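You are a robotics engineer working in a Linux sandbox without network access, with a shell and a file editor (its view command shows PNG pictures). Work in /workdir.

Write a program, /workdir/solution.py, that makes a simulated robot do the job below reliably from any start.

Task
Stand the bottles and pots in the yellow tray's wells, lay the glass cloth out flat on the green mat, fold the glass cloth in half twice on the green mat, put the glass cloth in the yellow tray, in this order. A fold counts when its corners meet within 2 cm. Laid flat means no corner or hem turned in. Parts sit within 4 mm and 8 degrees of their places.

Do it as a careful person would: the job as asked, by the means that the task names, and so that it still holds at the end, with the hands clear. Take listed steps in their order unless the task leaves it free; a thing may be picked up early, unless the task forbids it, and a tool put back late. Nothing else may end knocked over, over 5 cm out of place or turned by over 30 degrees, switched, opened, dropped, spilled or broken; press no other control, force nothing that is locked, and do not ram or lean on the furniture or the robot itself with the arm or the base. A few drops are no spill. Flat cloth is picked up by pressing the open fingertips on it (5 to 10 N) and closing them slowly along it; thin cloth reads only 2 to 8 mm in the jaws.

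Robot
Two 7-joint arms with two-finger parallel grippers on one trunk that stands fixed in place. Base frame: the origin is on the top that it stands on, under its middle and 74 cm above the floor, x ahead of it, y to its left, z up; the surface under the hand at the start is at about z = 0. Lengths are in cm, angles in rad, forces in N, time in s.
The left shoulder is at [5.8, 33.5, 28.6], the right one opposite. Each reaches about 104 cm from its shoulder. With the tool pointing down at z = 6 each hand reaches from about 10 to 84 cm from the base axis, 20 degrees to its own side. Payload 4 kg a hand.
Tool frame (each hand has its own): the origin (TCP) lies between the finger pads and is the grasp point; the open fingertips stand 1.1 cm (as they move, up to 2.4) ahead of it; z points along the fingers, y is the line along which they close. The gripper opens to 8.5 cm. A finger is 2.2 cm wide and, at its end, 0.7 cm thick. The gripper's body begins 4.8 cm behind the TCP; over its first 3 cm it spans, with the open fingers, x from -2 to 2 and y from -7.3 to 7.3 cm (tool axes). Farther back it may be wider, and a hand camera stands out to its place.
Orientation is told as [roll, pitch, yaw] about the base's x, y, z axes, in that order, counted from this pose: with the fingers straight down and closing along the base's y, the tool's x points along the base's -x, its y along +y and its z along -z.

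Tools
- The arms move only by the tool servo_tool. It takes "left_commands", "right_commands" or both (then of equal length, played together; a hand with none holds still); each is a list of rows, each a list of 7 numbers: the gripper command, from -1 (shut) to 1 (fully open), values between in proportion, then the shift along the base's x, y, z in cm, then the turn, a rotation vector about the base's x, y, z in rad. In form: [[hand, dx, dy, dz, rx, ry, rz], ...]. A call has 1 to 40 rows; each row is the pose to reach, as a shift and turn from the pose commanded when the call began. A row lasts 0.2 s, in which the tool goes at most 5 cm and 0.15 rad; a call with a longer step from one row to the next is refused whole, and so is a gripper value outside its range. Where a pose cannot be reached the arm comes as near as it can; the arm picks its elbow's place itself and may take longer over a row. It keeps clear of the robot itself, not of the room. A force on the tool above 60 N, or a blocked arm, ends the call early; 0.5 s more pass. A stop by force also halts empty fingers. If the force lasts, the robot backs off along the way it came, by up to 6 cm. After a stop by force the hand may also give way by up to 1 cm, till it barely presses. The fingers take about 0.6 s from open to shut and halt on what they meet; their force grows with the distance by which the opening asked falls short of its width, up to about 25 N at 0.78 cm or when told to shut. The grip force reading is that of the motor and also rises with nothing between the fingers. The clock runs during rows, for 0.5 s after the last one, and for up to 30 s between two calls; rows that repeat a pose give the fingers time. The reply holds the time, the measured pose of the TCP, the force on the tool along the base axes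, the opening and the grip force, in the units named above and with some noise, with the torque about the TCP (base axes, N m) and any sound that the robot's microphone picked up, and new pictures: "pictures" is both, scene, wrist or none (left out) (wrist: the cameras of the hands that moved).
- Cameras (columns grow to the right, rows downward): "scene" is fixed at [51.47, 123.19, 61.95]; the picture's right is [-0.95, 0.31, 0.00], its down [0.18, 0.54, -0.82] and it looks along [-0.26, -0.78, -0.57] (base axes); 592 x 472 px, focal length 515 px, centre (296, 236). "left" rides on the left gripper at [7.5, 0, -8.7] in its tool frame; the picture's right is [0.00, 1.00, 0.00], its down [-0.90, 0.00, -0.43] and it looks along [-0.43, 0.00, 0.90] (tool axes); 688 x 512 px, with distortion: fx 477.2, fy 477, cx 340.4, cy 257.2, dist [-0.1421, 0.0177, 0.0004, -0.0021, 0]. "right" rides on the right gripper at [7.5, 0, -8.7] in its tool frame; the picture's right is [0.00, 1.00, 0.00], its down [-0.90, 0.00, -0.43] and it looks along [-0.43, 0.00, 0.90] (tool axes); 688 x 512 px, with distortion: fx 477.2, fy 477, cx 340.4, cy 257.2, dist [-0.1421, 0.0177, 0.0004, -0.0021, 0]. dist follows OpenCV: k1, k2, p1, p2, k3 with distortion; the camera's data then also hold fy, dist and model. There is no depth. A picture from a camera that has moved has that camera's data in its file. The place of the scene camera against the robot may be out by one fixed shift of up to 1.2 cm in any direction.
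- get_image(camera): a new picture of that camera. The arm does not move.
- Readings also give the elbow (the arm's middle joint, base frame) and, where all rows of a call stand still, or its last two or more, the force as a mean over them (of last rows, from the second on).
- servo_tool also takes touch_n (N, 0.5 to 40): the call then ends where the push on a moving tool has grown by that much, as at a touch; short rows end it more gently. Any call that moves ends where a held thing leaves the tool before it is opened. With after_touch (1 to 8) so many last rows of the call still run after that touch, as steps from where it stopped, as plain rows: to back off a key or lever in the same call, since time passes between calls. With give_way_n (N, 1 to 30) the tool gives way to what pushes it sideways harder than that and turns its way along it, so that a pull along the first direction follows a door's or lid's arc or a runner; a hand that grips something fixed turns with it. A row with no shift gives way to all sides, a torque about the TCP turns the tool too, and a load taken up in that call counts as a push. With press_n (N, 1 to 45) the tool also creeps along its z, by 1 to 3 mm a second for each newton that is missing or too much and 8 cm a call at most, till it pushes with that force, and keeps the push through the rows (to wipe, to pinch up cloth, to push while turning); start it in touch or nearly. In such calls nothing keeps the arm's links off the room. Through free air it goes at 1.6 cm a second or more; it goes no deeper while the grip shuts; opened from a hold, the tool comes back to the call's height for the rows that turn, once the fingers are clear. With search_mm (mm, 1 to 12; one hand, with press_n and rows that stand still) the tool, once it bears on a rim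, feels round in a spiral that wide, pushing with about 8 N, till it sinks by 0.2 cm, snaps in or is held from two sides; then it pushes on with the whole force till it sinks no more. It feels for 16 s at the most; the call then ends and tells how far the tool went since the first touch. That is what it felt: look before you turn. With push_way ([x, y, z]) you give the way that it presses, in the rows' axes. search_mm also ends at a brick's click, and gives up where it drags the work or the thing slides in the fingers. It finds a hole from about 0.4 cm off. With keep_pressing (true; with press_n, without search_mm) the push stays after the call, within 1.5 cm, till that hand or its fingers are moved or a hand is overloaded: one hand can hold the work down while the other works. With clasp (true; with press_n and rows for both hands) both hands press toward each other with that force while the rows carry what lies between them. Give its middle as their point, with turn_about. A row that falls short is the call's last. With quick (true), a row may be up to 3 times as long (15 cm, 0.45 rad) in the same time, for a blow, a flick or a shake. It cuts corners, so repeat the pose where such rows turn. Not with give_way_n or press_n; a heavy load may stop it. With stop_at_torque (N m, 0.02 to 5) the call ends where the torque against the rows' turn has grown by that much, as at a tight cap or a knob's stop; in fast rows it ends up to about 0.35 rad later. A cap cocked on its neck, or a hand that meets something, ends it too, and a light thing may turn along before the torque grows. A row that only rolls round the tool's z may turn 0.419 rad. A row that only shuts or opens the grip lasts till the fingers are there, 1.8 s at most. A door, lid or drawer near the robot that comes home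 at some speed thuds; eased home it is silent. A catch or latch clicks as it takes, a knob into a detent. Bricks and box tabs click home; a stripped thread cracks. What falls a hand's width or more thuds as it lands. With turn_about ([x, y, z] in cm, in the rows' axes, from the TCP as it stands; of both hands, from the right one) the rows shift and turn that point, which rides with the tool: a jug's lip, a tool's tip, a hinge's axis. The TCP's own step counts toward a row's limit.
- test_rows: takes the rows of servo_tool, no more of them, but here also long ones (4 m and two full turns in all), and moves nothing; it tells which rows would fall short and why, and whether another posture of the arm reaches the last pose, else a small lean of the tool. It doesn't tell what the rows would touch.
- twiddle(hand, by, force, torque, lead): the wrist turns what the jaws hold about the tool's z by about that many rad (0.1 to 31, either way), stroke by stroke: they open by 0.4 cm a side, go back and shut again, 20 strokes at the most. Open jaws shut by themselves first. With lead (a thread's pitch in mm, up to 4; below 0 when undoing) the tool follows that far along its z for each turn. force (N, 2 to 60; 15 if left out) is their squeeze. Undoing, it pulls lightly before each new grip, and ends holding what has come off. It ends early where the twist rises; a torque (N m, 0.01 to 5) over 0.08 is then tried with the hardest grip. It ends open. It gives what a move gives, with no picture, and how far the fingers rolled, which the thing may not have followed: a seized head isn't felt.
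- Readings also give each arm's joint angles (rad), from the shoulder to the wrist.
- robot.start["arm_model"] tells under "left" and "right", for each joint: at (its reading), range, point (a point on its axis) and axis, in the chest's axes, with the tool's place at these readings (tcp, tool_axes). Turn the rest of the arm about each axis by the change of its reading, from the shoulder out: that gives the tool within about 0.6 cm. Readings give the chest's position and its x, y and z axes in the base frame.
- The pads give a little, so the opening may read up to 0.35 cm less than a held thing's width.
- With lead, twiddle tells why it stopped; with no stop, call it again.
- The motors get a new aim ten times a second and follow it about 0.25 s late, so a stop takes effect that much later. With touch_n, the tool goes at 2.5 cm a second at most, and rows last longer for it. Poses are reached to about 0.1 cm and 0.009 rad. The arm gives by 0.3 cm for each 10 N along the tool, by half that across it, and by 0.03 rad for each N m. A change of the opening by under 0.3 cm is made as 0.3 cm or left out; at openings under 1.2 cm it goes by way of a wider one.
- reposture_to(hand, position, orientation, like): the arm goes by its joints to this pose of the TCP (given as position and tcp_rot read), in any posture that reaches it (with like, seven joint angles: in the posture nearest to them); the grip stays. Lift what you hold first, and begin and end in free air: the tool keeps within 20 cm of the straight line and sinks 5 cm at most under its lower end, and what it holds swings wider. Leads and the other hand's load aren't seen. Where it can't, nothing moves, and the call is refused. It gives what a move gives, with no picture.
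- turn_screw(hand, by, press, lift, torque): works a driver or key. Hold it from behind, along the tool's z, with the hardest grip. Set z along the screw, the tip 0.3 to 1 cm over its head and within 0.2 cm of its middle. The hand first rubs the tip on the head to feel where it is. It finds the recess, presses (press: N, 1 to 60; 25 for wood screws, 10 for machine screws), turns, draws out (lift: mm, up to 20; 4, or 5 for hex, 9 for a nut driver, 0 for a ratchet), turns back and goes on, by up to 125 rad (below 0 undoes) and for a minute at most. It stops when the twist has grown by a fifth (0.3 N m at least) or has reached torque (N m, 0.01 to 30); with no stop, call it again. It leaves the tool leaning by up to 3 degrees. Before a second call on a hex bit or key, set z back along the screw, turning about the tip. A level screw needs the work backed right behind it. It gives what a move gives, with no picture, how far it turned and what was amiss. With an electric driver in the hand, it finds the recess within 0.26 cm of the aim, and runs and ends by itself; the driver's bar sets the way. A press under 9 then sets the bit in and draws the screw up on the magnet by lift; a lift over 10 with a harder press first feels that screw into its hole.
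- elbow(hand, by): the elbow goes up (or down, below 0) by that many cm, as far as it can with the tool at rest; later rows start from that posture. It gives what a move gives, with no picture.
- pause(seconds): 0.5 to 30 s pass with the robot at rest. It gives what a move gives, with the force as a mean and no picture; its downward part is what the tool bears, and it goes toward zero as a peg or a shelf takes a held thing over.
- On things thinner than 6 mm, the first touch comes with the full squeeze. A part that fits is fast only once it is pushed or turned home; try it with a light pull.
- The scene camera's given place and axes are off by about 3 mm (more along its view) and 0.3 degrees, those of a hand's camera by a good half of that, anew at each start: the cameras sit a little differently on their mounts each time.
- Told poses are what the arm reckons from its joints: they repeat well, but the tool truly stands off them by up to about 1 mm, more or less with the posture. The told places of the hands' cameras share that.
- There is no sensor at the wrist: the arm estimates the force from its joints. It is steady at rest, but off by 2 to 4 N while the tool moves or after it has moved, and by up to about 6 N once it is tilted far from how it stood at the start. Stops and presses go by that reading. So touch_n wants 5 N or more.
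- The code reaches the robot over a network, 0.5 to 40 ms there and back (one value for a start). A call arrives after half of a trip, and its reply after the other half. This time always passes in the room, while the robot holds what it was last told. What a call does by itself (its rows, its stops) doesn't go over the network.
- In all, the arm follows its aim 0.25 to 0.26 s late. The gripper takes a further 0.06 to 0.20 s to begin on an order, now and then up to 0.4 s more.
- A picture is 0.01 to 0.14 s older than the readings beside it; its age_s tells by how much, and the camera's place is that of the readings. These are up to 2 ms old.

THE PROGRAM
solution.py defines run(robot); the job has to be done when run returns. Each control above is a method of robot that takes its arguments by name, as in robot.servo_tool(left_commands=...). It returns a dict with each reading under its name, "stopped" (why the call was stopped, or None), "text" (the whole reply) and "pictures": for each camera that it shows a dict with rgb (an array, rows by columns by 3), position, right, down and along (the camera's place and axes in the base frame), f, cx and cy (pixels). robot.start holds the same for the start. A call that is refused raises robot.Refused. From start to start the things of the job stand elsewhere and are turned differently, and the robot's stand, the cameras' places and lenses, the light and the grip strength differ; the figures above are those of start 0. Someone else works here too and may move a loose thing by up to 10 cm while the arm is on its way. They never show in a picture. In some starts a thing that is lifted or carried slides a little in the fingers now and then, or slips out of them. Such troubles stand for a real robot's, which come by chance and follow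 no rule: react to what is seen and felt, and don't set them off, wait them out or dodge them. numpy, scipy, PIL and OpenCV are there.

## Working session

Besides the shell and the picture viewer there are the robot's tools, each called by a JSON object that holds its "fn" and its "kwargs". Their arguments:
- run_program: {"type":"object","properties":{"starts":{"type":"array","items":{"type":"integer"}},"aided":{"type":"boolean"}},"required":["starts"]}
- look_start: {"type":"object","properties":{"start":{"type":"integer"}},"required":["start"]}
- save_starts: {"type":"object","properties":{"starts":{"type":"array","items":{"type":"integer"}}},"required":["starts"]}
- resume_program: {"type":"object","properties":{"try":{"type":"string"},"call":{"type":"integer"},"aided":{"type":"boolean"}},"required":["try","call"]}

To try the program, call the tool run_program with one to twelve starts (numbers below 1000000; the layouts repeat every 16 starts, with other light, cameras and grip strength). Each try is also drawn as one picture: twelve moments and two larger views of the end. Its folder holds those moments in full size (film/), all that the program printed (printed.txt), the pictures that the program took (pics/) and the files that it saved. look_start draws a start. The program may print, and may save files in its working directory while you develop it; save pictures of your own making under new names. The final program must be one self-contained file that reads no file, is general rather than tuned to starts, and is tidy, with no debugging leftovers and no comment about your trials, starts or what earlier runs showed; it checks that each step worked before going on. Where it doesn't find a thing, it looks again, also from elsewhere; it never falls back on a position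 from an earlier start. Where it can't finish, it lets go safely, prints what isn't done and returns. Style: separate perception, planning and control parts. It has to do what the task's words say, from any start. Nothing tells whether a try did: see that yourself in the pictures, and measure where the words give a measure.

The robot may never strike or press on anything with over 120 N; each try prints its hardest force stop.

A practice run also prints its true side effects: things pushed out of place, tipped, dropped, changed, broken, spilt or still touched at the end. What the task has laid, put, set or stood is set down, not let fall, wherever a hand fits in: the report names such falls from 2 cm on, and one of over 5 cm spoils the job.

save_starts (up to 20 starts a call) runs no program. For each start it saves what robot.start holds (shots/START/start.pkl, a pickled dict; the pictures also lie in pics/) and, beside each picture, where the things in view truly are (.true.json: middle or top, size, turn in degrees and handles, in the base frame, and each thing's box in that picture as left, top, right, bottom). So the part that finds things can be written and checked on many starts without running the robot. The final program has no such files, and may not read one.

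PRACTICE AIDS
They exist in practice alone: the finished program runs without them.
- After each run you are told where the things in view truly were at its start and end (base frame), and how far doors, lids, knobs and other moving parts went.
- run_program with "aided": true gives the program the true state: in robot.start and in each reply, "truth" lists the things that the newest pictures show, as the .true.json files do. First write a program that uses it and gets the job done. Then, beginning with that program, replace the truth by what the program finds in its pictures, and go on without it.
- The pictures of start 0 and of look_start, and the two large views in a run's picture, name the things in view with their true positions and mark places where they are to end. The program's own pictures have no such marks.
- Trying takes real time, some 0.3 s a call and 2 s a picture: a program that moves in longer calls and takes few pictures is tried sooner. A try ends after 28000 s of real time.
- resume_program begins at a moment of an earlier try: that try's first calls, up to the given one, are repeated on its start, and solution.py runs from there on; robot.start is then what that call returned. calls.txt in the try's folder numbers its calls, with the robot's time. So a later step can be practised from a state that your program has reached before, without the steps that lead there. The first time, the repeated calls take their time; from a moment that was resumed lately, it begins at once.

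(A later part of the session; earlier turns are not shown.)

{"fn": "run_program", "kwargs": {"starts": [32,33,34,35,36,37,38,39,40,41,42,43], "aided": true}}

```text
start 32: the program ran to its end; ended at 614 s after 341 calls; force stops 0; side effects: none; picture: runs/068_start32/film.png
truly, at the start (base frame, cm): resin bottle middle [4.3, 13.6, 4.1], turned 131.0 degrees; hardener bottle middle [0.7, 56.9, 3.3], turned 13.0 degrees; pigment pot middle [11.6, 15.8, 2.1], turned -127.0 degrees; gel coat pot middle [5.5, 73.2, 2.4], turned -13.0 degrees; glass cloth middle [31.0, 5.8, 2.0], its own corners [[25.6, 0.7, 0.9], [28.2, 13.8, 0.1], [24.0, 10.5, 3.4], [41.3, -0.9, 0.1]], 27% lying open; green mat top [23.5, 43.0, 0.3], turned -90.0 degrees; yellow tray top [32.1, 77.5, 0.4], turned -90.0 degrees; yellow tray middle [28.5, 77.5, 1.2], turned 90.0 degrees; shackle pack middle [28.5, -15.0, 0.8], turned 5.0 degrees
truly, at the end (base frame, cm): resin bottle middle [3.7, 18.6, 4.1], turned 77.0 degrees; hardener bottle middle [17.8, 74.7, 3.7], turned 66.0 degrees; pigment pot middle [17.8, 79.2, 2.5], turned 19.0 degrees; gel coat pot middle [17.9, 85.0, 2.8], turned -28.0 degrees; glass cloth middle [31.0, 5.8, 2.0], its own corners [[25.6, 0.7, 0.9], [28.2, 13.8, 0.1], [24.0, 10.5, 3.4], [41.3, -0.9, 0.1]], 27% lying open; green mat top [23.5, 43.0, 0.3], turned -90.0 degrees; yellow tray top [32.2, 77.5, 0.4], turned -90.0 degrees; repair kit leaflet middle [-12.4, 46.0, 13.3], turned 90.0 degrees; shackle pack middle [28.5, -15.0, 0.8], turned 5.0 degrees; brown mailer right inner wall middle [32.0, -26.6, 0.2], turned to 0.0 degrees (shut 90.0, open 0.0)
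truly, parts that move: brown mailer right inner wall turns from 90 (shut) to 0 (open) degrees: 0 at the start, 0 to 0 on the way, 0 at the end; brown mailer right wall top turns from 90 (shut) to 0 (open) degrees: 0 at the start, 0 to 0 on the way, 0 at the end; brown mailer right outer wall turns from 90 (shut) to 0 (open) degrees: -0 at the start, -0 to -0 on the way, -0 at the end; brown mailer right back ear turns from 90 (shut) to 0 (open) degrees: 0 at the start, 0 to 0 on the way, 0 at the end; brown mailer lid turns from 90 (shut) to 0 (open) degrees: -0 at the start, -0 to -0 on the way, -0 at the end; brown mailer right lid wing turns from 90 (shut) to 0 (open) degrees: 0 at the start, 0 to 0 on the way, 0 at the end; brown mailer tuck flap turns from 90 (shut) to 0 (open) degrees: -0 at the start, -0 to -0 on the way, -0 at the end

start 33: the program ran to its end; ended at 1001 s after 482 calls; force stops 0; side effects: none; picture: runs/068_start33/film.png
truly, at the start (base frame, cm): resin bottle middle [14.8, 6.8, 4.1], turned -178.0 degrees; hardener bottle middle [5.7, 73.2, 3.3], turned -74.0 degrees; pigment pot middle [15.4, 0.3, 2.1], turned -79.0 degrees; gel coat pot middle [3.6, 65.6, 2.4], turned -173.0 degrees; glass cloth middle [33.6, 1.9, 2.0], its own corners [[30.5, -3.0, 1.8], [30.4, 8.2, 1.0], [27.1, 5.4, 2.8], [44.3, -7.6, 0.2]], 25% lying open; green mat top [23.5, 38.0, 0.3], turned -90.0 degrees; yellow tray top [32.1, 72.5, 0.4], turned -90.0 degrees; shackle pack middle [28.5, -20.0, 0.8], turned 5.0 degrees; yellow tray middle [28.5, 72.5, 1.2], turned 90.0 degrees
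truly, at the end (base frame, cm): resin bottle middle [17.8, 64.9, 4.5], turned -29.0 degrees; hardener bottle middle [17.8, 69.8, 3.7], turned -89.0 degrees; pigment pot middle [17.8, 74.3, 2.5], turned 66.0 degrees; gel coat pot middle [17.9, 80.1, 2.8], turned 172.0 degrees; glass cloth middle [32.0, 72.8, 0.8], its own corners [[24.6, 65.1, 0.5], [24.7, 65.1, 0.7], [24.5, 65.3, 0.9], [24.7, 65.2, 0.5]], 26% lying open; green mat top [23.5, 38.0, 0.3], turned -90.0 degrees; yellow tray top [32.2, 72.6, 0.4], turned -90.0 degrees; yellow tray middle [28.6, 72.6, 1.2], turned 90.0 degrees; brown mailer right front ear middle [40.4, -39.6, 0.2], turned to -0.0 degrees (shut 90.0, open 0.0); brown mailer front wall middle [40.5, -51.0, 0.2], turned to 0.0 degrees (shut 90.0, open 0.0); brown mailer middle [32.0, -51.0, 0.2], turned 90.0 degrees; brown mailer right outer wall middle [32.0, -38.5, 0.2], turned to -0.0 degrees (shut 90.0, open 0.0); brown mailer right wall top middle [32.0, -35.0, 0.2], turned to 0.0 degrees (shut 90.0, open 0.0); brown mailer right inner wall middle [32.0, -31.6, 0.2], turned to 0.0 degrees (shut 90.0, open 0.0); brown mailer right back ear middle [23.6, -39.6, 0.2], turned to 0.0 degrees (shut 90.0, open 0.0); brown mailer back wall middle [23.4, -51.0, 0.2], turned to -0.0 degrees (shut 90.0, open 0.0)
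truly, parts that move: brown mailer right inner wall turns from 90 (shut) to 0 (open) degrees: 0 at the start, 0 to 0 on the way, 0 at the end; brown mailer right front ear turns from 90 (shut) to 0 (open) degrees: -0 at the start, -0 to -0 on the way, -0 at the end; brown mailer right outer wall turns from 90 (shut) to 0 (open) degrees: -0 at the start, -0 to -0 on the way, -0 at the end; brown mailer right back ear turns from 90 (shut) to 0 (open) degrees: 0 at the start, 0 to 0 on the way, 0 at the end; brown mailer front wall turns from 90 (shut) to 0 (open) degrees: 0 at the start, 0 to 0 on the way, 0 at the end; brown mailer back wall turns from 90 (shut) to 0 (open) degrees: -0 at the start, -0 to -0 on the way, -0 at the end; brown mailer left outer wall turns from 90 (shut) to 0 (open) degrees: -0 at the start, -0 to -0 on the way, -0 at the end; brown mailer left back ear turns from 90 (shut) to 0 (open) degrees: 0 at the start, 0 to 0 on the way, 0 at the end

start 34: the program ran to its end; ended at 1640 s after 736 calls; force stops 0; side effects: none; picture: runs/068_start34/film.png
truly, at the start (base frame, cm): resin bottle middle [13.8, 9.3, 4.1], turned -88.0 degrees; hardener bottle middle [3.1, 69.5, 3.3], turned -111.0 degrees; pigment pot middle [7.8, 8.1, 2.1], turned -157.0 degrees; gel coat pot middle [1.6, 77.3, 2.4], turned -120.0 degrees; glass cloth middle [27.0, 3.9, 1.7], its own corners [[19.3, 1.9, 2.7], [23.3, 13.7, 0.3], [24.7, 9.7, 1.8], [35.5, -8.6, 0.1]], 29% lying open; yellow tray top [32.1, 77.5, 0.4], turned -90.0 degrees; shackle pack middle [28.5, -15.0, 0.8], turned 5.0 degrees; yellow tray middle [28.5, 77.5, 1.2], turned 90.0 degrees; brown mailer right inner wall middle [32.0, -26.6, 0.2], turned to 0.0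 degrees (shut 90.0, open 0.0); brown mailer right wall top middle [32.0, -30.0, 0.2], turned to 0.0 degrees (shut 90.0, open 0.0)
truly, at the end (base frame, cm): resin bottle middle [17.8, 69.7, 4.5], turned 2.0 degrees; hardener bottle middle [17.8, 74.7, 3.7], turned -126.0 degrees; pigment pot middle [17.8, 79.1, 2.5], turned -82.0 degrees; gel coat pot middle [17.8, 85.0, 2.8], turned -135.0 degrees; glass cloth middle [27.9, 39.3, 0.5], its own corners [[12.8, 54.8, 0.6], [43.7, 54.0, 0.6], [43.2, 23.1, 0.4], [12.3, 24.2, 1.2]], 99% lying open; green mat top [23.5, 43.0, 0.3], turned -90.0 degrees; yellow tray top [32.2, 77.5, 0.4], turned -90.0 degrees; yellow tray middle [28.6, 77.5, 1.2], turned 90.0 degrees; repair kit leaflet middle [-11.2, 49.7, 13.3], turned 93.0 degrees; shackle pack middle [28.5, -15.0, 0.8], turned 5.0 degrees
truly, parts that move: brown mailer right inner wall turns from 90 (shut) to 0 (open) degrees: 0 at the start, 0 to 0 on the way, 0 at the end; brown mailer right wall top turns from 90 (shut) to 0 (open) degrees: 0 at the start, 0 to 0 on the way, 0 at the end; brown mailer front wall turns from 90 (shut) to 0 (open) degrees: 0 at the start, 0 to 0 on the way, 0 at the end; brown mailer right front ear turns from 90 (shut) to 0 (open) degrees: -0 at the start, -0 to -0 on the way, -0 at the end; brown mailer left front ear turns from 90 (shut) to 0 (open) degrees: -0 at the start, -0 to -0 on the way, -0 at the end; brown mailer right outer wall turns from 90 (shut) to 0 (open) degrees: -0 at the start, -0 to -0 on the way, -0 at the end; brown mailer left outer wall turns from 90 (shut) to 0 (open) degrees: -0 at the start, -0 to -0 on the way, -0 at the end; brown mailer left wall top turns from 90 (shut) to 0 (open) degrees: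 0 at the start, 0 to 0 on the way, 0 at the end

start 35: the program ran to its end; ended at 971 s after 484 calls; force stops 0; side effects: none; picture: runs/068_start35/film.png
truly, at the start (base frame, cm): resin bottle middle [8.4, 17.4, 4.1], turned 27.0 degrees; hardener bottle middle [8.4, 80.3, 3.3], turned -158.0 degrees; pigment pot middle [7.2, 8.8, 2.1], turned -90.0 degrees; gel coat pot middle [6.5, 71.9, 2.4], turned 96.0 degrees; glass cloth middle [32.7, 0.8, 1.8], its own corners [[25.9, -3.9, 0.1], [28.5, 6.7, 1.3], [24.4, 4.7, 2.7], [43.7, -3.9, 0.1]], 29% lying open; green mat top [23.5, 43.0, 0.3], turned -90.0 degrees; yellow tray top [32.1, 77.5, 0.4], turned -90.0 degrees; shackle pack middle [28.5, -15.0, 0.8], turned 5.0 degrees; yellow tray middle [28.5, 77.5, 1.2], turned 90.0 degrees
truly, at the end (base frame, cm): resin bottle middle [17.7, 69.9, 4.5], turned 177.0 degrees; hardener bottle middle [17.7, 74.8, 3.7], turned -173.0 degrees; pigment pot middle [17.7, 79.3, 2.5], turned -16.0 degrees; gel coat pot middle [17.7, 85.1, 2.8], turned 82.0 degrees; glass cloth middle [31.7, 77.9, 0.8], its own corners [[24.3, 70.5, 1.2], [24.8, 70.1, 0.5], [24.7, 70.1, 0.6], [24.4, 70.2, 0.6]], 26% lying open; green mat top [23.5, 43.0, 0.3], turned -90.0 degrees; yellow tray top [32.1, 77.6, 0.4], turned -90.0 degrees; yellow tray middle [28.5, 77.6, 1.2], turned 90.0 degrees; brown mailer front wall middle [40.5, -46.0, 0.2], turned to 0.0 degrees (shut 90.0, open 0.0); brown mailer middle [32.0, -46.0, 0.2], turned 90.0 degrees; brown mailer right front ear middle [40.4, -34.6, 0.2], turned to -0.0 degrees (shut 90.0, open 0.0); brown mailer left front ear middle [40.4, -57.4, 0.2], turned to -0.0 degrees (shut 90.0, open 0.0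); brown mailer right outer wall middle [32.0, -33.5, 0.2], turned to -0.0 degrees (shut 90.0, open 0.0); brown mailer back wall middle [23.4, -46.0, 0.2], turned to -0.0 degrees (shut 90.0, open 0.0); brown mailer left outer wall middle [32.0, -58.5, 0.2], turned to -0.0 degrees (shut 90.0, open 0.0); brown mailer right wall top middle [32.0, -30.0, 0.2], turned to 0.0 degrees (shut 90.0, open 0.0)
truly, parts that move: brown mailer right front ear turns from 90 (shut) to 0 (open) degrees: -0 at the start, -0 to -0 on the way, -0 at the end; brown mailer right inner wall turns from 90 (shut) to 0 (open) degrees: 0 at the start, 0 to 0 on the way, 0 at the end; brown mailer right wall top turns from 90 (shut) to 0 (open) degrees: 0 at the start, 0 to 0 on the way, 0 at the end; brown mailer right outer wall turns from 90 (shut) to 0 (open) degrees: -0 at the start, -0 to -0 on the way, -0 at the end; brown mailer right back ear turns from 90 (shut) to 0 (open) degrees: 0 at the start, 0 to 0 on the way, 0 at the end; brown mailer back wall turns from 90 (shut) to 0 (open) degrees: -0 at the start, -0 to -0 on the way, -0 at the end; brown mailer lid turns from 90 (shut) to 0 (open) degrees: -0 at the start, -0 to -0 on the way, -0 at the end; brown mailer right lid wing turns from 90 (shut) to 0 (open) degrees: 0 at the start, 0 to 0 on the way, 0 at the end

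start 36: the program ran to its end; ended at 853 s after 424 calls; force stops 0; side effects: none; picture: runs/068_start36/film.png
truly, at the start (base frame, cm): resin bottle middle [20.3, 8.0, 4.1], turned -17.0 degrees; hardener bottle middle [9.9, 84.8, 3.3], turned 24.0 degrees; pigment pot middle [14.9, 17.2, 2.1], turned -111.0 degrees; gel coat pot middle [1.2, 88.1, 2.4], turned 87.0 degrees; glass cloth middle [31.0, 4.6, 1.5], its own corners [[25.4, -1.8, 1.3], [23.1, 9.2, 0.1], [27.2, 10.6, 0.8], [48.0, -1.9, 0.0]], 41% lying open; green mat top [23.5, 43.0, 0.3], turned -90.0 degrees; yellow tray top [32.1, 77.5, 0.4], turned -90.0 degrees; shackle pack middle [28.5, -15.0, 0.8], turned 5.0 degrees; yellow tray middle [28.5, 77.5, 1.2], turned 90.0 degrees; brown mailer right inner wall middle [32.0, -26.6, 0.2], turned to 0.0 degrees (shut 90.0, open 0.0)
truly, at the end (base frame, cm): resin bottle middle [18.2, 69.2, 4.5], turned 118.0 degrees; hardener bottle middle [18.2, 74.1, 3.7], turned 68.0 degrees; pigment pot middle [18.1, 78.6, 2.5], turned 24.0 degrees; gel coat pot middle [18.1, 84.4, 2.8], turned 72.0 degrees; glass cloth middle [32.2, 77.3, 0.8], its own corners [[25.6, 69.5, 0.6], [25.1, 69.5, 0.7], [25.0, 69.7, 0.7], [25.3, 69.4, 0.5]], 26% lying open; green mat top [23.5, 43.0, 0.3], turned -90.0 degrees; yellow tray top [32.5, 77.2, 0.4], turned -89.0 degrees; yellow tray middle [28.9, 77.2, 1.2], turned 91.0 degrees; brown mailer front wall middle [40.5, -46.0, 0.2], turned to 0.0 degrees (shut 90.0, open 0.0); brown mailer middle [32.0, -46.0, 0.2], turned 90.0 degrees; brown mailer right front ear middle [40.4, -34.6, 0.2], turned to -0.0 degrees (shut 90.0, open 0.0); brown mailer left front ear middle [40.4, -57.4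, 0.2], turned to -0.0 degrees (shut 90.0, open 0.0); brown mailer right outer wall middle [32.0, -33.5, 0.2], turned to -0.0 degrees (shut 90.0, open 0.0); brown mailer back wall middle [23.4, -46.0, 0.2], turned to -0.0 degrees (shut 90.0, open 0.0); brown mailer left outer wall middle [32.0, -58.5, 0.2], turned to -0.0 degrees (shut 90.0, open 0.0); brown mailer right wall top middle [32.0, -30.0, 0.2], turned to 0.0 degrees (shut 90.0, open 0.0)
truly, parts that move: brown mailer right inner wall turns from 90 (shut) to 0 (open) degrees: 0 at the start, 0 to 0 on the way, 0 at the end; brown mailer front wall turns from 90 (shut) to 0 (open) degrees: 0 at the start, 0 to 0 on the way, 0 at the end; brown mailer right front ear turns from 90 (shut) to 0 (open) degrees: -0 at the start, -0 to -0 on the way, -0 at the end; brown mailer left front ear turns from 90 (shut) to 0 (open) degrees: -0 at the start, -0 to -0 on the way, -0 at the end; brown mailer right outer wall turns from 90 (shut) to 0 (open) degrees: -0 at the start, -0 to -0 on the way, -0 at the end; brown mailer right wall top turns from 90 (shut) to 0 (open) degrees: 0 at the start, 0 to 0 on the way, 0 at the end; brown mailer lid turns from 90 (shut) to 0 (open) degrees: -0 at the start, -0 to -0 on the way, -0 at the end; brown mailer right lid wing turns from 90 (shut) to 0 (open) degrees: 0 at the start, 0 to 0 on the way, 0 at the end

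start 37: the program ran to its end; ended at 1383 s after 680 calls; force stops 0; side effects: none; picture: runs/068_start37/film.png
truly, at the start (base frame, cm): resin bottle middle [16.9, 12.1, 4.1], turned 111.0 degrees; hardener bottle middle [8.8, 62.7, 3.3], turned -131.0 degrees; pigment pot middle [7.8, 10.8, 2.1], turned -74.0 degrees; gel coat pot middle [6.8, 78.8, 2.4], turned 139.0 degrees; glass cloth middle [30.2, 3.5, 1.7], its own corners [[26.4, 1.2, 2.8], [26.2, 9.3, 1.5], [26.7, 8.5, 1.8], [39.9, -8.0, 0.1]], 28% lying open; green mat top [23.5, 38.0, 0.3], turned -90.0 degrees; yellow tray middle [28.5, 72.5, 1.2], turned 90.0 degrees; shackle pack middle [28.5, -20.0, 0.8], turned 5.0 degrees
truly, at the end (base frame, cm): resin bottle middle [17.8, 65.0, 4.5], turned -115.0 degrees; hardener bottle middle [17.8, 69.9, 3.7], turned -117.0 degrees; pigment pot middle [17.9, 74.5, 2.5], turned 89.0 degrees; gel coat pot middle [17.9, 80.2, 2.8], turned 123.0 degrees; glass cloth middle [28.2, 36.5, 0.5], its own corners [[43.7, 52.1, 1.0], [15.5, 49.3, 0.4], [12.4, 20.8, 0.5], [42.6, 22.6, 0.4]], 97% lying open; green mat top [23.5, 38.0, 0.3], turned -90.0 degrees; yellow tray top [32.2, 72.7, 0.4], turned -90.0 degrees; brown mailer right front ear middle [40.4, -39.6, 0.2], turned to -0.0 degrees (shut 90.0, open 0.0); brown mailer front wall middle [40.5, -51.0, 0.2], turned to 0.0 degrees (shut 90.0, open 0.0); brown mailer middle [32.0, -51.0, 0.2], turned 90.0 degrees; brown mailer right outer wall middle [32.0, -38.5, 0.2], turned to -0.0 degrees (shut 90.0, open 0.0); brown mailer right wall top middle [32.0, -35.0, 0.2], turned to 0.0 degrees (shut 90.0, open 0.0); brown mailer right inner wall middle [32.0, -31.6, 0.2],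 turned to 0.0 degrees (shut 90.0, open 0.0); brown mailer right back ear middle [23.6, -39.6, 0.2], turned to 0.0 degrees (shut 90.0, open 0.0); brown mailer back wall middle [23.4, -51.0, 0.2], turned to -0.0 degrees (shut 90.0, open 0.0); brown mailer left front ear middle [40.4, -62.4, 0.2], turned to -0.0 degrees (shut 90.0, open 0.0)
truly, parts that move: brown mailer right front ear turns from 90 (shut) to 0 (open) degrees: -0 at the start, -0 to -0 on the way, -0 at the end; brown mailer front wall turns from 90 (shut) to 0 (open) degrees: 0 at the start, 0 to 0 on the way, 0 at the end; brown mailer right outer wall turns from 90 (shut) to 0 (open) degrees: -0 at the start, -0 to -0 on the way, -0 at the end; brown mailer right wall top turns from 90 (shut) to 0 (open) degrees: 0 at the start, 0 to 0 on the way, 0 at the end; brown mailer right inner wall turns from 90 (shut) to 0 (open) degrees: 0 at the start, 0 to 0 on the way, 0 at the end; brown mailer right back ear turns from 90 (shut) to 0 (open) degrees: 0 at the start, 0 to 0 on the way, 0 at the end; brown mailer back wall turns from 90 (shut) to 0 (open) degrees: -0 at the start, -0 to -0 on the way, -0 at the end; brown mailer right lid wing turns from 90 (shut) to 0 (open) degrees: 0 at the start, 0 to 0 on the way, 0 at the end

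start 38: the program ran to its end; ended at 904 s after 424 calls; force stops 0; side effects: none; picture: runs/068_start38/film.png
truly, at the start (base frame, cm): resin bottle middle [7.4, 14.0, 4.1], turned 112.0 degrees; hardener bottle middle [6.4, 67.8, 3.3], turned 112.0 degrees; pigment pot middle [17.8, 3.7, 2.1], turned 85.0 degrees; gel coat pot middle [1.9, 78.7, 2.4], turned -9.0 degrees; glass cloth middle [33.0, 5.2, 1.7], its own corners [[26.0, 0.7, 1.6], [27.7, 9.6, 0.1], [26.6, 16.2, 1.0], [47.1, -1.3, 0.1]], 34% lying open; green mat top [23.5, 43.0, 0.3], turned -90.0 degrees; yellow tray top [32.1, 77.5, 0.4], turned -90.0 degrees; shackle pack middle [28.5, -15.0, 0.8], turned 5.0 degrees; yellow tray middle [28.5, 77.5, 1.2], turned 90.0 degrees; brown mailer right inner wall middle [32.0, -26.6, 0.2], turned to 0.0 degrees (shut 90.0, open 0.0)
truly, at the end (base frame, cm): resin bottle middle [17.9, 70.1, 4.5], turned -99.0 degrees; hardener bottle middle [18.1, 74.9, 3.7], turned 96.0 degrees; pigment pot middle [18.1, 79.4, 2.5], turned -140.0 degrees; gel coat pot middle [18.3, 85.3, 2.8], turned -24.0 degrees; glass cloth middle [32.6, 77.1, 0.8], its own corners [[25.3, 69.3, 1.2], [25.2, 69.6, 1.1], [25.1, 69.5, 0.5], [25.0, 71.6, 1.8]], 26% lying open; green mat top [23.5, 43.0, 0.3], turned -90.0 degrees; yellow tray top [32.5, 77.5, 0.4], turned -91.0 degrees; yellow tray middle [28.9, 77.6, 1.2], turned 89.0 degrees; brown mailer front wall middle [40.5, -46.0, 0.2], turned to 0.0 degrees (shut 90.0, open 0.0); brown mailer middle [32.0, -46.0, 0.2], turned 90.0 degrees; brown mailer right front ear middle [40.4, -34.6, 0.2], turned to -0.0 degrees (shut 90.0, open 0.0); brown mailer left front ear middle [40.4, -57.4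, 0.2], turned to -0.0 degrees (shut 90.0, open 0.0); brown mailer right outer wall middle [32.0, -33.5, 0.2], turned to -0.0 degrees (shut 90.0, open 0.0); brown mailer back wall middle [23.4, -46.0, 0.2], turned to -0.0 degrees (shut 90.0, open 0.0); brown mailer left outer wall middle [32.0, -58.5, 0.2], turned to -0.0 degrees (shut 90.0, open 0.0); brown mailer right wall top middle [32.0, -30.0, 0.2], turned to 0.0 degrees (shut 90.0, open 0.0)
truly, parts that move: brown mailer right inner wall turns from 90 (shut) to 0 (open) degrees: 0 at the start, 0 to 0 on the way, 0 at the end; brown mailer right front ear turns from 90 (shut) to 0 (open) degrees: -0 at the start, -0 to -0 on the way, -0 at the end; brown mailer right wall top turns from 90 (shut) to 0 (open) degrees: 0 at the start, 0 to 0 on the way, 0 at the end; brown mailer right outer wall turns from 90 (shut) to 0 (open) degrees: -0 at the start, -0 to -0 on the way, -0 at the end; brown mailer right back ear turns from 90 (shut) to 0 (open) degrees: 0 at the start, 0 to 0 on the way, 0 at the end; brown mailer back wall turns from 90 (shut) to 0 (open) degrees: -0 at the start, -0 to -0 on the way, -0 at the end; brown mailer lid turns from 90 (shut) to 0 (open) degrees: -0 at the start, -0 to -0 on the way, -0 at the end; brown mailer right lid wing turns from 90 (shut) to 0 (open) degrees: 0 at the start, 0 to 0 on the way, 0 at the end

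start 39: the program ran to its end; ended at 730 s after 353 calls; force stops 0; side effects: none; picture: runs/068_start39/film.png
truly, at the start (base frame, cm): resin bottle middle [16.3, 11.8, 4.1], turned 59.0 degrees; hardener bottle middle [5.5, 68.1, 3.3], turned -22.0 degrees; pigment pot middle [8.4, 2.5, 2.1], turned -38.0 degrees; gel coat pot middle [-1.5, 75.0, 2.4], turned -126.0 degrees; glass cloth middle [33.0, 1.9, 1.8], its own corners [[32.6, -4.1, 0.1], [29.8, 8.6, 0.1], [30.3, 13.4, 4.7], [41.3, -9.7, 0.1]], 26% lying open; green mat top [23.5, 43.0, 0.3], turned -90.0 degrees; yellow tray top [32.1, 77.5, 0.4], turned -90.0 degrees; shackle pack middle [28.5, -15.0, 0.8], turned 5.0 degrees; brown mailer right inner wall middle [32.0, -26.6, 0.2], turned to 0.0 degrees (shut 90.0, open 0.0); brown mailer right wall top middle [32.0, -30.0, 0.2], turned to 0.0 degrees (shut 90.0, open 0.0); yellow tray middle [28.5, 77.5, 1.2], turned 90.0 degrees
truly, at the end (base frame, cm): resin bottle middle [17.6, 69.9, 4.5], turned -162.0 degrees; hardener bottle middle [17.7, 74.8, 3.7], turned -37.0 degrees; pigment pot middle [17.6, 79.3, 2.5], turned 22.0 degrees; gel coat pot middle [17.7, 85.0, 2.8], turned -156.0 degrees; glass cloth middle [31.4, 77.8, 0.8], its own corners [[23.6, 70.4, 0.7], [23.8, 71.0, 1.2], [23.8, 70.8, 0.5], [24.0, 70.7, 0.6]], 26% lying open; green mat top [23.5, 43.0, 0.3], turned -90.0 degrees; yellow tray top [32.1, 77.6, 0.4], turned -90.0 degrees; yellow tray middle [28.5, 77.6, 1.2], turned 90.0 degrees; brown mailer front wall middle [40.5, -46.0, 0.2], turned to 0.0 degrees (shut 90.0, open 0.0); brown mailer middle [32.0, -46.0, 0.2], turned 90.0 degrees; brown mailer right front ear middle [40.4,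 -34.6, 0.2], turned to -0.0 degrees (shut 90.0, open 0.0); brown mailer left front ear middle [40.4, -57.4, 0.2], turned to -0.0 degrees (shut 90.0, open 0.0); brown mailer right outer wall middle [32.0, -33.5, 0.2], turned to -0.0 degrees (shut 90.0, open 0.0); brown mailer back wall middle [23.4, -46.0, 0.2], turned to -0.0 degrees (shut 90.0, open 0.0); brown mailer left outer wall middle [32.0, -58.5, 0.2], turned to -0.0 degrees (shut 90.0, open 0.0); brown mailer right wall top middle [32.0, -30.0, 0.2], turned to 0.0 degrees (shut 90.0, open 0.0)
truly, parts that move: brown mailer right inner wall turns from 90 (shut) to 0 (open) degrees: 0 at the start, 0 to 0 on the way, 0 at the end; brown mailer right wall top turns from 90 (shut) to 0 (open) degrees: 0 at the start, 0 to 0 on the way, 0 at the end; brown mailer right front ear turns from 90 (shut) to 0 (open) degrees: -0 at the start, -0 to -0 on the way, -0 at the end; brown mailer right outer wall turns from 90 (shut) to 0 (open) degrees: -0 at the start, -0 to -0 on the way, -0 at the end; brown mailer front wall turns from 90 (shut) to 0 (open) degrees: 0 at the start, 0 to 0 on the way, 0 at the end; brown mailer right back ear turns from 90 (shut) to 0 (open) degrees: 0 at the start, 0 to 0 on the way, 0 at the end; brown mailer back wall turns from 90 (shut) to 0 (open) degrees: -0 at the start, -0 to -0 on the way, -0 at the end; brown mailer left front ear turns from 90 (shut) to 0 (open) degrees: -0 at the start, -0 to -0 on the way, -0 at the end

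start 40: the program ran to its end; ended at 1334 s after 618 calls; force stops 0; side effects: none; picture: runs/068_start40/film.png
truly, at the start (base frame, cm): resin bottle middle [11.9, 6.4, 4.1], turned -32.0 degrees; hardener bottle middle [2.3, 62.8, 3.3], turned 168.0 degrees; pigment pot middle [11.1, -7.1, 2.1], turned -35.0 degrees; gel coat pot middle [3.3, 73.3, 2.4], turned 174.0 degrees; glass cloth middle [31.3, -8.6, 2.0], its own corners [[29.1, -13.3, 0.4], [26.6, -1.1, 0.1], [24.0, -1.6, 2.0], [42.7, -14.5, 0.1]], 25% lying open; green mat top [23.5, 33.0, 0.3], turned -90.0 degrees; yellow tray top [32.1, 67.5, 0.4], turned -90.0 degrees; yellow tray middle [28.5, 67.5, 1.2], turned 90.0 degrees; shackle pack middle [28.5, -25.0, 0.8], turned 5.0 degrees
truly, at the end (base frame, cm): resin bottle middle [17.7, 59.6, 4.5], turned 133.0 degrees; hardener bottle middle [17.6, 64.6, 3.7], turned 153.0 degrees; pigment pot middle [17.6, 69.0, 2.5], turned 115.0 degrees; gel coat pot middle [17.6, 74.8, 2.8], turned 159.0 degrees; glass cloth middle [31.7, 67.5, 0.8], its own corners [[24.3, 60.5, 0.5], [24.0, 60.4, 0.5], [24.2, 60.1, 1.0], [24.3, 60.4, 1.4]], 27% lying open; green mat top [23.5, 33.0, 0.3], turned -90.0 degrees; yellow tray top [32.1, 67.5, 0.4], turned -90.0 degrees; yellow tray middle [28.5, 67.5, 1.2], turned 90.0 degrees; brown mailer right front ear middle [40.4, -44.6, 0.2], turned to -0.0 degrees (shut 90.0, open 0.0); brown mailer right outer wall middle [32.0, -43.5, 0.2], turned to -0.0 degrees (shut 90.0, open 0.0); brown mailer right wall top middle [32.0, -40.0, 0.2], turned to 0.0 degrees (shut 90.0, open 0.0); brown mailer right inner wall middle [32.0, -36.6, 0.2], turned to 0.0 degrees (shut 90.0, open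 0.0); brown mailer front wall middle [40.5, -56.0, 0.2], turned to 0.0 degrees (shut 90.0, open 0.0); brown mailer middle [32.0, -56.0, 0.2], turned 90.0 degrees; brown mailer right back ear middle [23.6, -44.6, 0.2], turned to 0.0 degrees (shut 90.0, open 0.0); brown mailer back wall middle [23.4, -56.0, 0.2], turned to -0.0 degrees (shut 90.0, open 0.0)
truly, parts that move: brown mailer right inner wall turns from 90 (shut) to 0 (open) degrees: 0 at the start, 0 to 0 on the way, 0 at the end; brown mailer right wall top turns from 90 (shut) to 0 (open) degrees: 0 at the start, 0 to 0 on the way, 0 at the end; brown mailer right front ear turns from 90 (shut) to 0 (open) degrees: -0 at the start, -0 to -0 on the way, -0 at the end; brown mailer right outer wall turns from 90 (shut) to 0 (open) degrees: -0 at the start, -0 to -0 on the way, -0 at the end; brown mailer right back ear turns from 90 (shut) to 0 (open) degrees: 0 at the start, 0 to 0 on the way, 0 at the end; brown mailer front wall turns from 90 (shut) to 0 (open) degrees: 0 at the start, 0 to 0 on the way, 0 at the end; brown mailer back wall turns from 90 (shut) to 0 (open) degrees: -0 at the start, -0 to -0 on the way, -0 at the end; brown mailer right lid wing turns from 90 (shut) to 0 (open) degrees: 0 at the start, 0 to 0 on the way, 0 at the end

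start 41: the program ran to its end; ended at 950 s after 484 calls; force stops 0; side effects: none; picture: runs/068_start41/film.png
truly, at the start (base frame, cm): resin bottle middle [19.7, 11.0, 4.1], turned 160.0 degrees; hardener bottle middle [4.2, 72.3, 3.3], turned -115.0 degrees; pigment pot middle [13.6, 3.0, 2.1], turned 119.0 degrees; gel coat pot middle [-2.3, 85.7, 2.4], turned -148.0 degrees; glass cloth middle [31.0, 3.0, 2.1], its own corners [[28.8, -0.8, 1.7], [27.5, 9.9, 0.1], [23.3, 6.0, 2.4], [41.3, -3.6, 0.1]], 23% lying open; green mat top [23.5, 43.0, 0.3], turned -90.0 degrees; yellow tray top [32.1, 77.5, 0.4], turned -90.0 degrees; yellow tray middle [28.5, 77.5, 1.2], turned 90.0 degrees; shackle pack middle [28.5, -15.0, 0.8], turned 5.0 degrees; brown mailer right inner wall middle [32.0, -26.6, 0.2], turned to 0.0 degrees (shut 90.0, open 0.0); brown mailer right wall top middle [32.0, -30.0, 0.2], turned to 0.0 degrees (shut 90.0, open 0.0)
truly, at the end (base frame, cm): resin bottle middle [17.8, 69.9, 4.5], turned -66.0 degrees; hardener bottle middle [17.7, 74.8, 3.7], turned -116.0 degrees; pigment pot middle [17.8, 79.3, 2.5], turned -61.0 degrees; gel coat pot middle [17.8, 85.1, 2.8], turned -179.0 degrees; glass cloth middle [32.2, 77.9, 0.8], its own corners [[25.1, 70.2, 1.0], [25.3, 70.0, 0.6], [25.2, 69.9, 0.7], [25.2, 69.9, 0.8]], 26% lying open; green mat top [23.5, 43.0, 0.3], turned -90.0 degrees; yellow tray top [32.2, 77.6, 0.4], turned -90.0 degrees; yellow tray middle [28.6, 77.6, 1.2], turned 90.0 degrees; brown mailer front wall middle [40.5, -46.0, 0.2], turned to 0.0 degrees (shut 90.0, open 0.0); brown mailer middle [32.0, -46.0, 0.2], turned 90.0 degrees; brown mailer right front ear middle [40.4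, -34.6, 0.2], turned to -0.0 degrees (shut 90.0, open 0.0); brown mailer left front ear middle [40.4, -57.4, 0.2], turned to -0.0 degrees (shut 90.0, open 0.0); brown mailer right outer wall middle [32.0, -33.5, 0.2], turned to -0.0 degrees (shut 90.0, open 0.0); brown mailer back wall middle [23.4, -46.0, 0.2], turned to -0.0 degrees (shut 90.0, open 0.0); brown mailer left outer wall middle [32.0, -58.5, 0.2], turned to -0.0 degrees (shut 90.0, open 0.0); brown mailer right wall top middle [32.0, -30.0, 0.2], turned to 0.0 degrees (shut 90.0, open 0.0)
truly, parts that move: brown mailer right inner wall turns from 90 (shut) to 0 (open) degrees: 0 at the start, 0 to 0 on the way, 0 at the end; brown mailer right wall top turns from 90 (shut) to 0 (open) degrees: 0 at the start, 0 to 0 on the way, 0 at the end; brown mailer front wall turns from 90 (shut) to 0 (open) degrees: 0 at the start, 0 to 0 on the way, 0 at the end; brown mailer right front ear turns from 90 (shut) to 0 (open) degrees: -0 at the start, -0 to -0 on the way, -0 at the end; brown mailer left front ear turns from 90 (shut) to 0 (open) degrees: -0 at the start, -0 to -0 on the way, -0 at the end; brown mailer right outer wall turns from 90 (shut) to 0 (open) degrees: -0 at the start, -0 to -0 on the way, -0 at the end; brown mailer back wall turns from 90 (shut) to 0 (open) degrees: -0 at the start, -0 to -0 on the way, -0 at the end; brown mailer left outer wall turns from 90 (shut) to 0 (open) degrees: -0 at the start, -0 to -0 on the way, -0 at the end

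start 42: the program ran to its end; ended at 1212 s after 617 calls; force stops 0; side effects: none; picture: runs/068_start42/film.png
truly, at the start (base frame, cm): resin bottle middle [5.9, 11.5, 4.1], turned -166.0 degrees; hardener bottle middle [2.1, 68.6, 3.3], turned -91.0 degrees; pigment pot middle [8.2, -1.4, 2.1], turned -117.0 degrees; gel coat pot middle [0.6, 76.5, 2.4], turned 42.0 degrees; glass cloth middle [26.4, 0.5, 2.3], its own corners [[24.6, -4.8, 0.5], [25.6, 6.6, 0.1], [19.8, 4.3, 3.9], [36.8, -10.2, 0.1]], 24% lying open; green mat top [18.5, 38.0, 0.3], turned -90.0 degrees; yellow tray top [27.1, 72.5, 0.4], turned -90.0 degrees; yellow tray middle [23.5, 72.5, 1.2], turned 90.0 degrees; shackle pack middle [23.5, -20.0, 0.8], turned 5.0 degrees
truly, at the end (base frame, cm): resin bottle middle [12.8, 64.9, 4.5], turned -93.0 degrees; hardener bottle middle [12.9, 69.8, 3.7], turned -105.0 degrees; pigment pot middle [13.0, 74.3, 2.5], turned -28.0 degrees; gel coat pot middle [13.2, 80.2, 2.8], turned 27.0 degrees; glass cloth middle [26.9, 36.3, 0.4], its own corners [[11.7, 20.9, 0.8], [42.3, 21.0, 0.1], [42.7, 51.9, 0.4], [11.6, 51.3, 0.8]], 99% lying open; green mat top [18.5, 38.0, 0.3], turned -90.0 degrees; yellow tray top [27.3, 72.4, 0.4], turned -91.0 degrees; brown mailer right front ear middle [35.4, -39.6, 0.2], turned to -0.0 degrees (shut 90.0, open 0.0); brown mailer front wall middle [35.5, -51.0, 0.2], turned to 0.0 degrees (shut 90.0, open 0.0); brown mailer middle [27.0, -51.0, 0.2], turned 90.0 degrees; brown mailer right outer wall middle [27.0, -38.5, 0.2], turned to -0.0 degrees (shut 90.0, open 0.0); brown mailer right wall top middle [27.0, -35.0, 0.2], turned to 0.0 degrees (shut 90.0, open 0.0);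 brown mailer right inner wall middle [27.0, -31.6, 0.2], turned to 0.0 degrees (shut 90.0, open 0.0); brown mailer left front ear middle [35.4, -62.4, 0.2], turned to -0.0 degrees (shut 90.0, open 0.0); brown mailer right back ear middle [18.6, -39.6, 0.2], turned to 0.0 degrees (shut 90.0, open 0.0); brown mailer back wall middle [18.4, -51.0, 0.2], turned to -0.0 degrees (shut 90.0, open 0.0)
truly, parts that move: brown mailer right inner wall turns from 90 (shut) to 0 (open) degrees: 0 at the start, 0 to 0 on the way, 0 at the end; brown mailer right outer wall turns from 90 (shut) to 0 (open) degrees: -0 at the start, -0 to -0 on the way, -0 at the end; brown mailer right wall top turns from 90 (shut) to 0 (open) degrees: 0 at the start, 0 to 0 on the way, 0 at the end; brown mailer right back ear turns from 90 (shut) to 0 (open) degrees: 0 at the start, 0 to 0 on the way, 0 at the end; brown mailer right lid wing turns from 90 (shut) to 0 (open) degrees: 0 at the start, 0 to 0 on the way, 0 at the end; brown mailer lid turns from 90 (shut) to 0 (open) degrees: -0 at the start, -0 to -0 on the way, -0 at the end; brown mailer right front ear turns from 90 (shut) to 0 (open) degrees: -0 at the start, -0 to -0 on the way, -0 at the end; brown mailer front wall turns from 90 (shut) to 0 (open) degrees: 0 at the start, 0 to 0 on the way, 0 at the end

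start 43: the program ran to its end; ended at 1607 s after 712 calls; force stops 1, the hardest at 60 N; side effects: none; picture: runs/068_start43/film.png
truly, at the start (base frame, cm): hardener bottle middle [2.0, 65.3, 3.3], turned 77.0 degrees; pigment pot middle [17.8, -5.2, 2.1], turned -151.0 degrees; gel coat pot middle [8.0, 75.4, 2.4], turned 80.0 degrees; glass cloth middle [29.2, 3.0, 1.8], its own corners [[29.3, -3.6, 0.1], [24.1, 11.2, 0.1], [23.5, 7.6, 1.8], [38.2, -7.5, 0.1]], 25% lying open; green mat top [23.5, 43.0, 0.3], turned -90.0 degrees; yellow tray top [32.1, 77.5, 0.4], turned -90.0 degrees; shackle pack middle [28.5, -15.0, 0.8], turned 5.0 degrees; brown mailer right inner wall middle [32.0, -26.6, 0.2], turned to 0.0 degrees (shut 90.0, open 0.0); yellow tray middle [28.5, 77.5, 1.2], turned 90.0 degrees
truly, at the end (base frame, cm): resin bottle middle [18.0, 69.6, 4.5], turned 175.0 degrees; hardener bottle middle [17.9, 74.5, 3.7], turned 17.0 degrees; pigment pot middle [17.9, 79.0, 2.5], turned -1.0 degrees; gel coat pot middle [17.8, 84.9, 2.8], turned 65.0 degrees; glass cloth middle [24.9, 41.7, 0.5], its own corners [[9.6, 25.5, 0.4], [40.5, 26.3, 0.4], [40.1, 57.3, 0.8], [9.4, 56.2, 1.5]], 100% lying open; green mat top [23.5, 43.0, 0.3], turned -90.0 degrees; yellow tray top [32.2, 77.5, 0.4], turned -90.0 degrees; repair kit leaflet middle [-11.4, 44.1, 13.3], turned 91.0 degrees; yellow tray middle [28.6, 77.5, 1.2], turned 90.0 degrees; brown mailer front wall middle [40.5, -46.0, 0.2], turned to 0.0 degrees (shut 90.0, open 0.0); brown mailer middle [32.0, -46.0, 0.2], turned 90.0 degrees; brown mailer right front ear middle [40.4, -34.6, 0.2], turned to -0.0 degrees (shut 90.0, open 0.0); brown mailer left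 front ear middle [40.4, -57.4, 0.2], turned to -0.0 degrees (shut 90.0, open 0.0); brown mailer right outer wall middle [32.0, -33.5, 0.2], turned to -0.0 degrees (shut 90.0, open 0.0); brown mailer back wall middle [23.4, -46.0, 0.2], turned to -0.0 degrees (shut 90.0, open 0.0); brown mailer left outer wall middle [32.0, -58.5, 0.2], turned to -0.0 degrees (shut 90.0, open 0.0)
truly, parts that move: brown mailer right inner wall turns from 90 (shut) to 0 (open) degrees: 0 at the start, 0 to 0 on the way, 0 at the end; brown mailer right outer wall turns from 90 (shut) to 0 (open) degrees: -0 at the start, -0 to -0 on the way, -0 at the end; brown mailer right wall top turns from 90 (shut) to 0 (open) degrees: 0 at the start, 0 to 0 on the way, 0 at the end; brown mailer right back ear turns from 90 (shut) to 0 (open) degrees: 0 at the start, 0 to 0 on the way, 0 at the end; brown mailer lid turns from 90 (shut) to 0 (open) degrees: -0 at the start, -0 to -0 on the way, -0 at the end; brown mailer right lid wing turns from 90 (shut) to 0 (open) degrees: 0 at the start, 0 to 0 on the way, 0 at the end; brown mailer tuck flap turns from 90 (shut) to 0 (open) degrees: -0 at the start, -0 to -0 on the way, -0 at the end; brown mailer front wall turns from 90 (shut) to 0 (open) degrees: 0 at the start, 0 to 0 on the way, 0 at the end
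```

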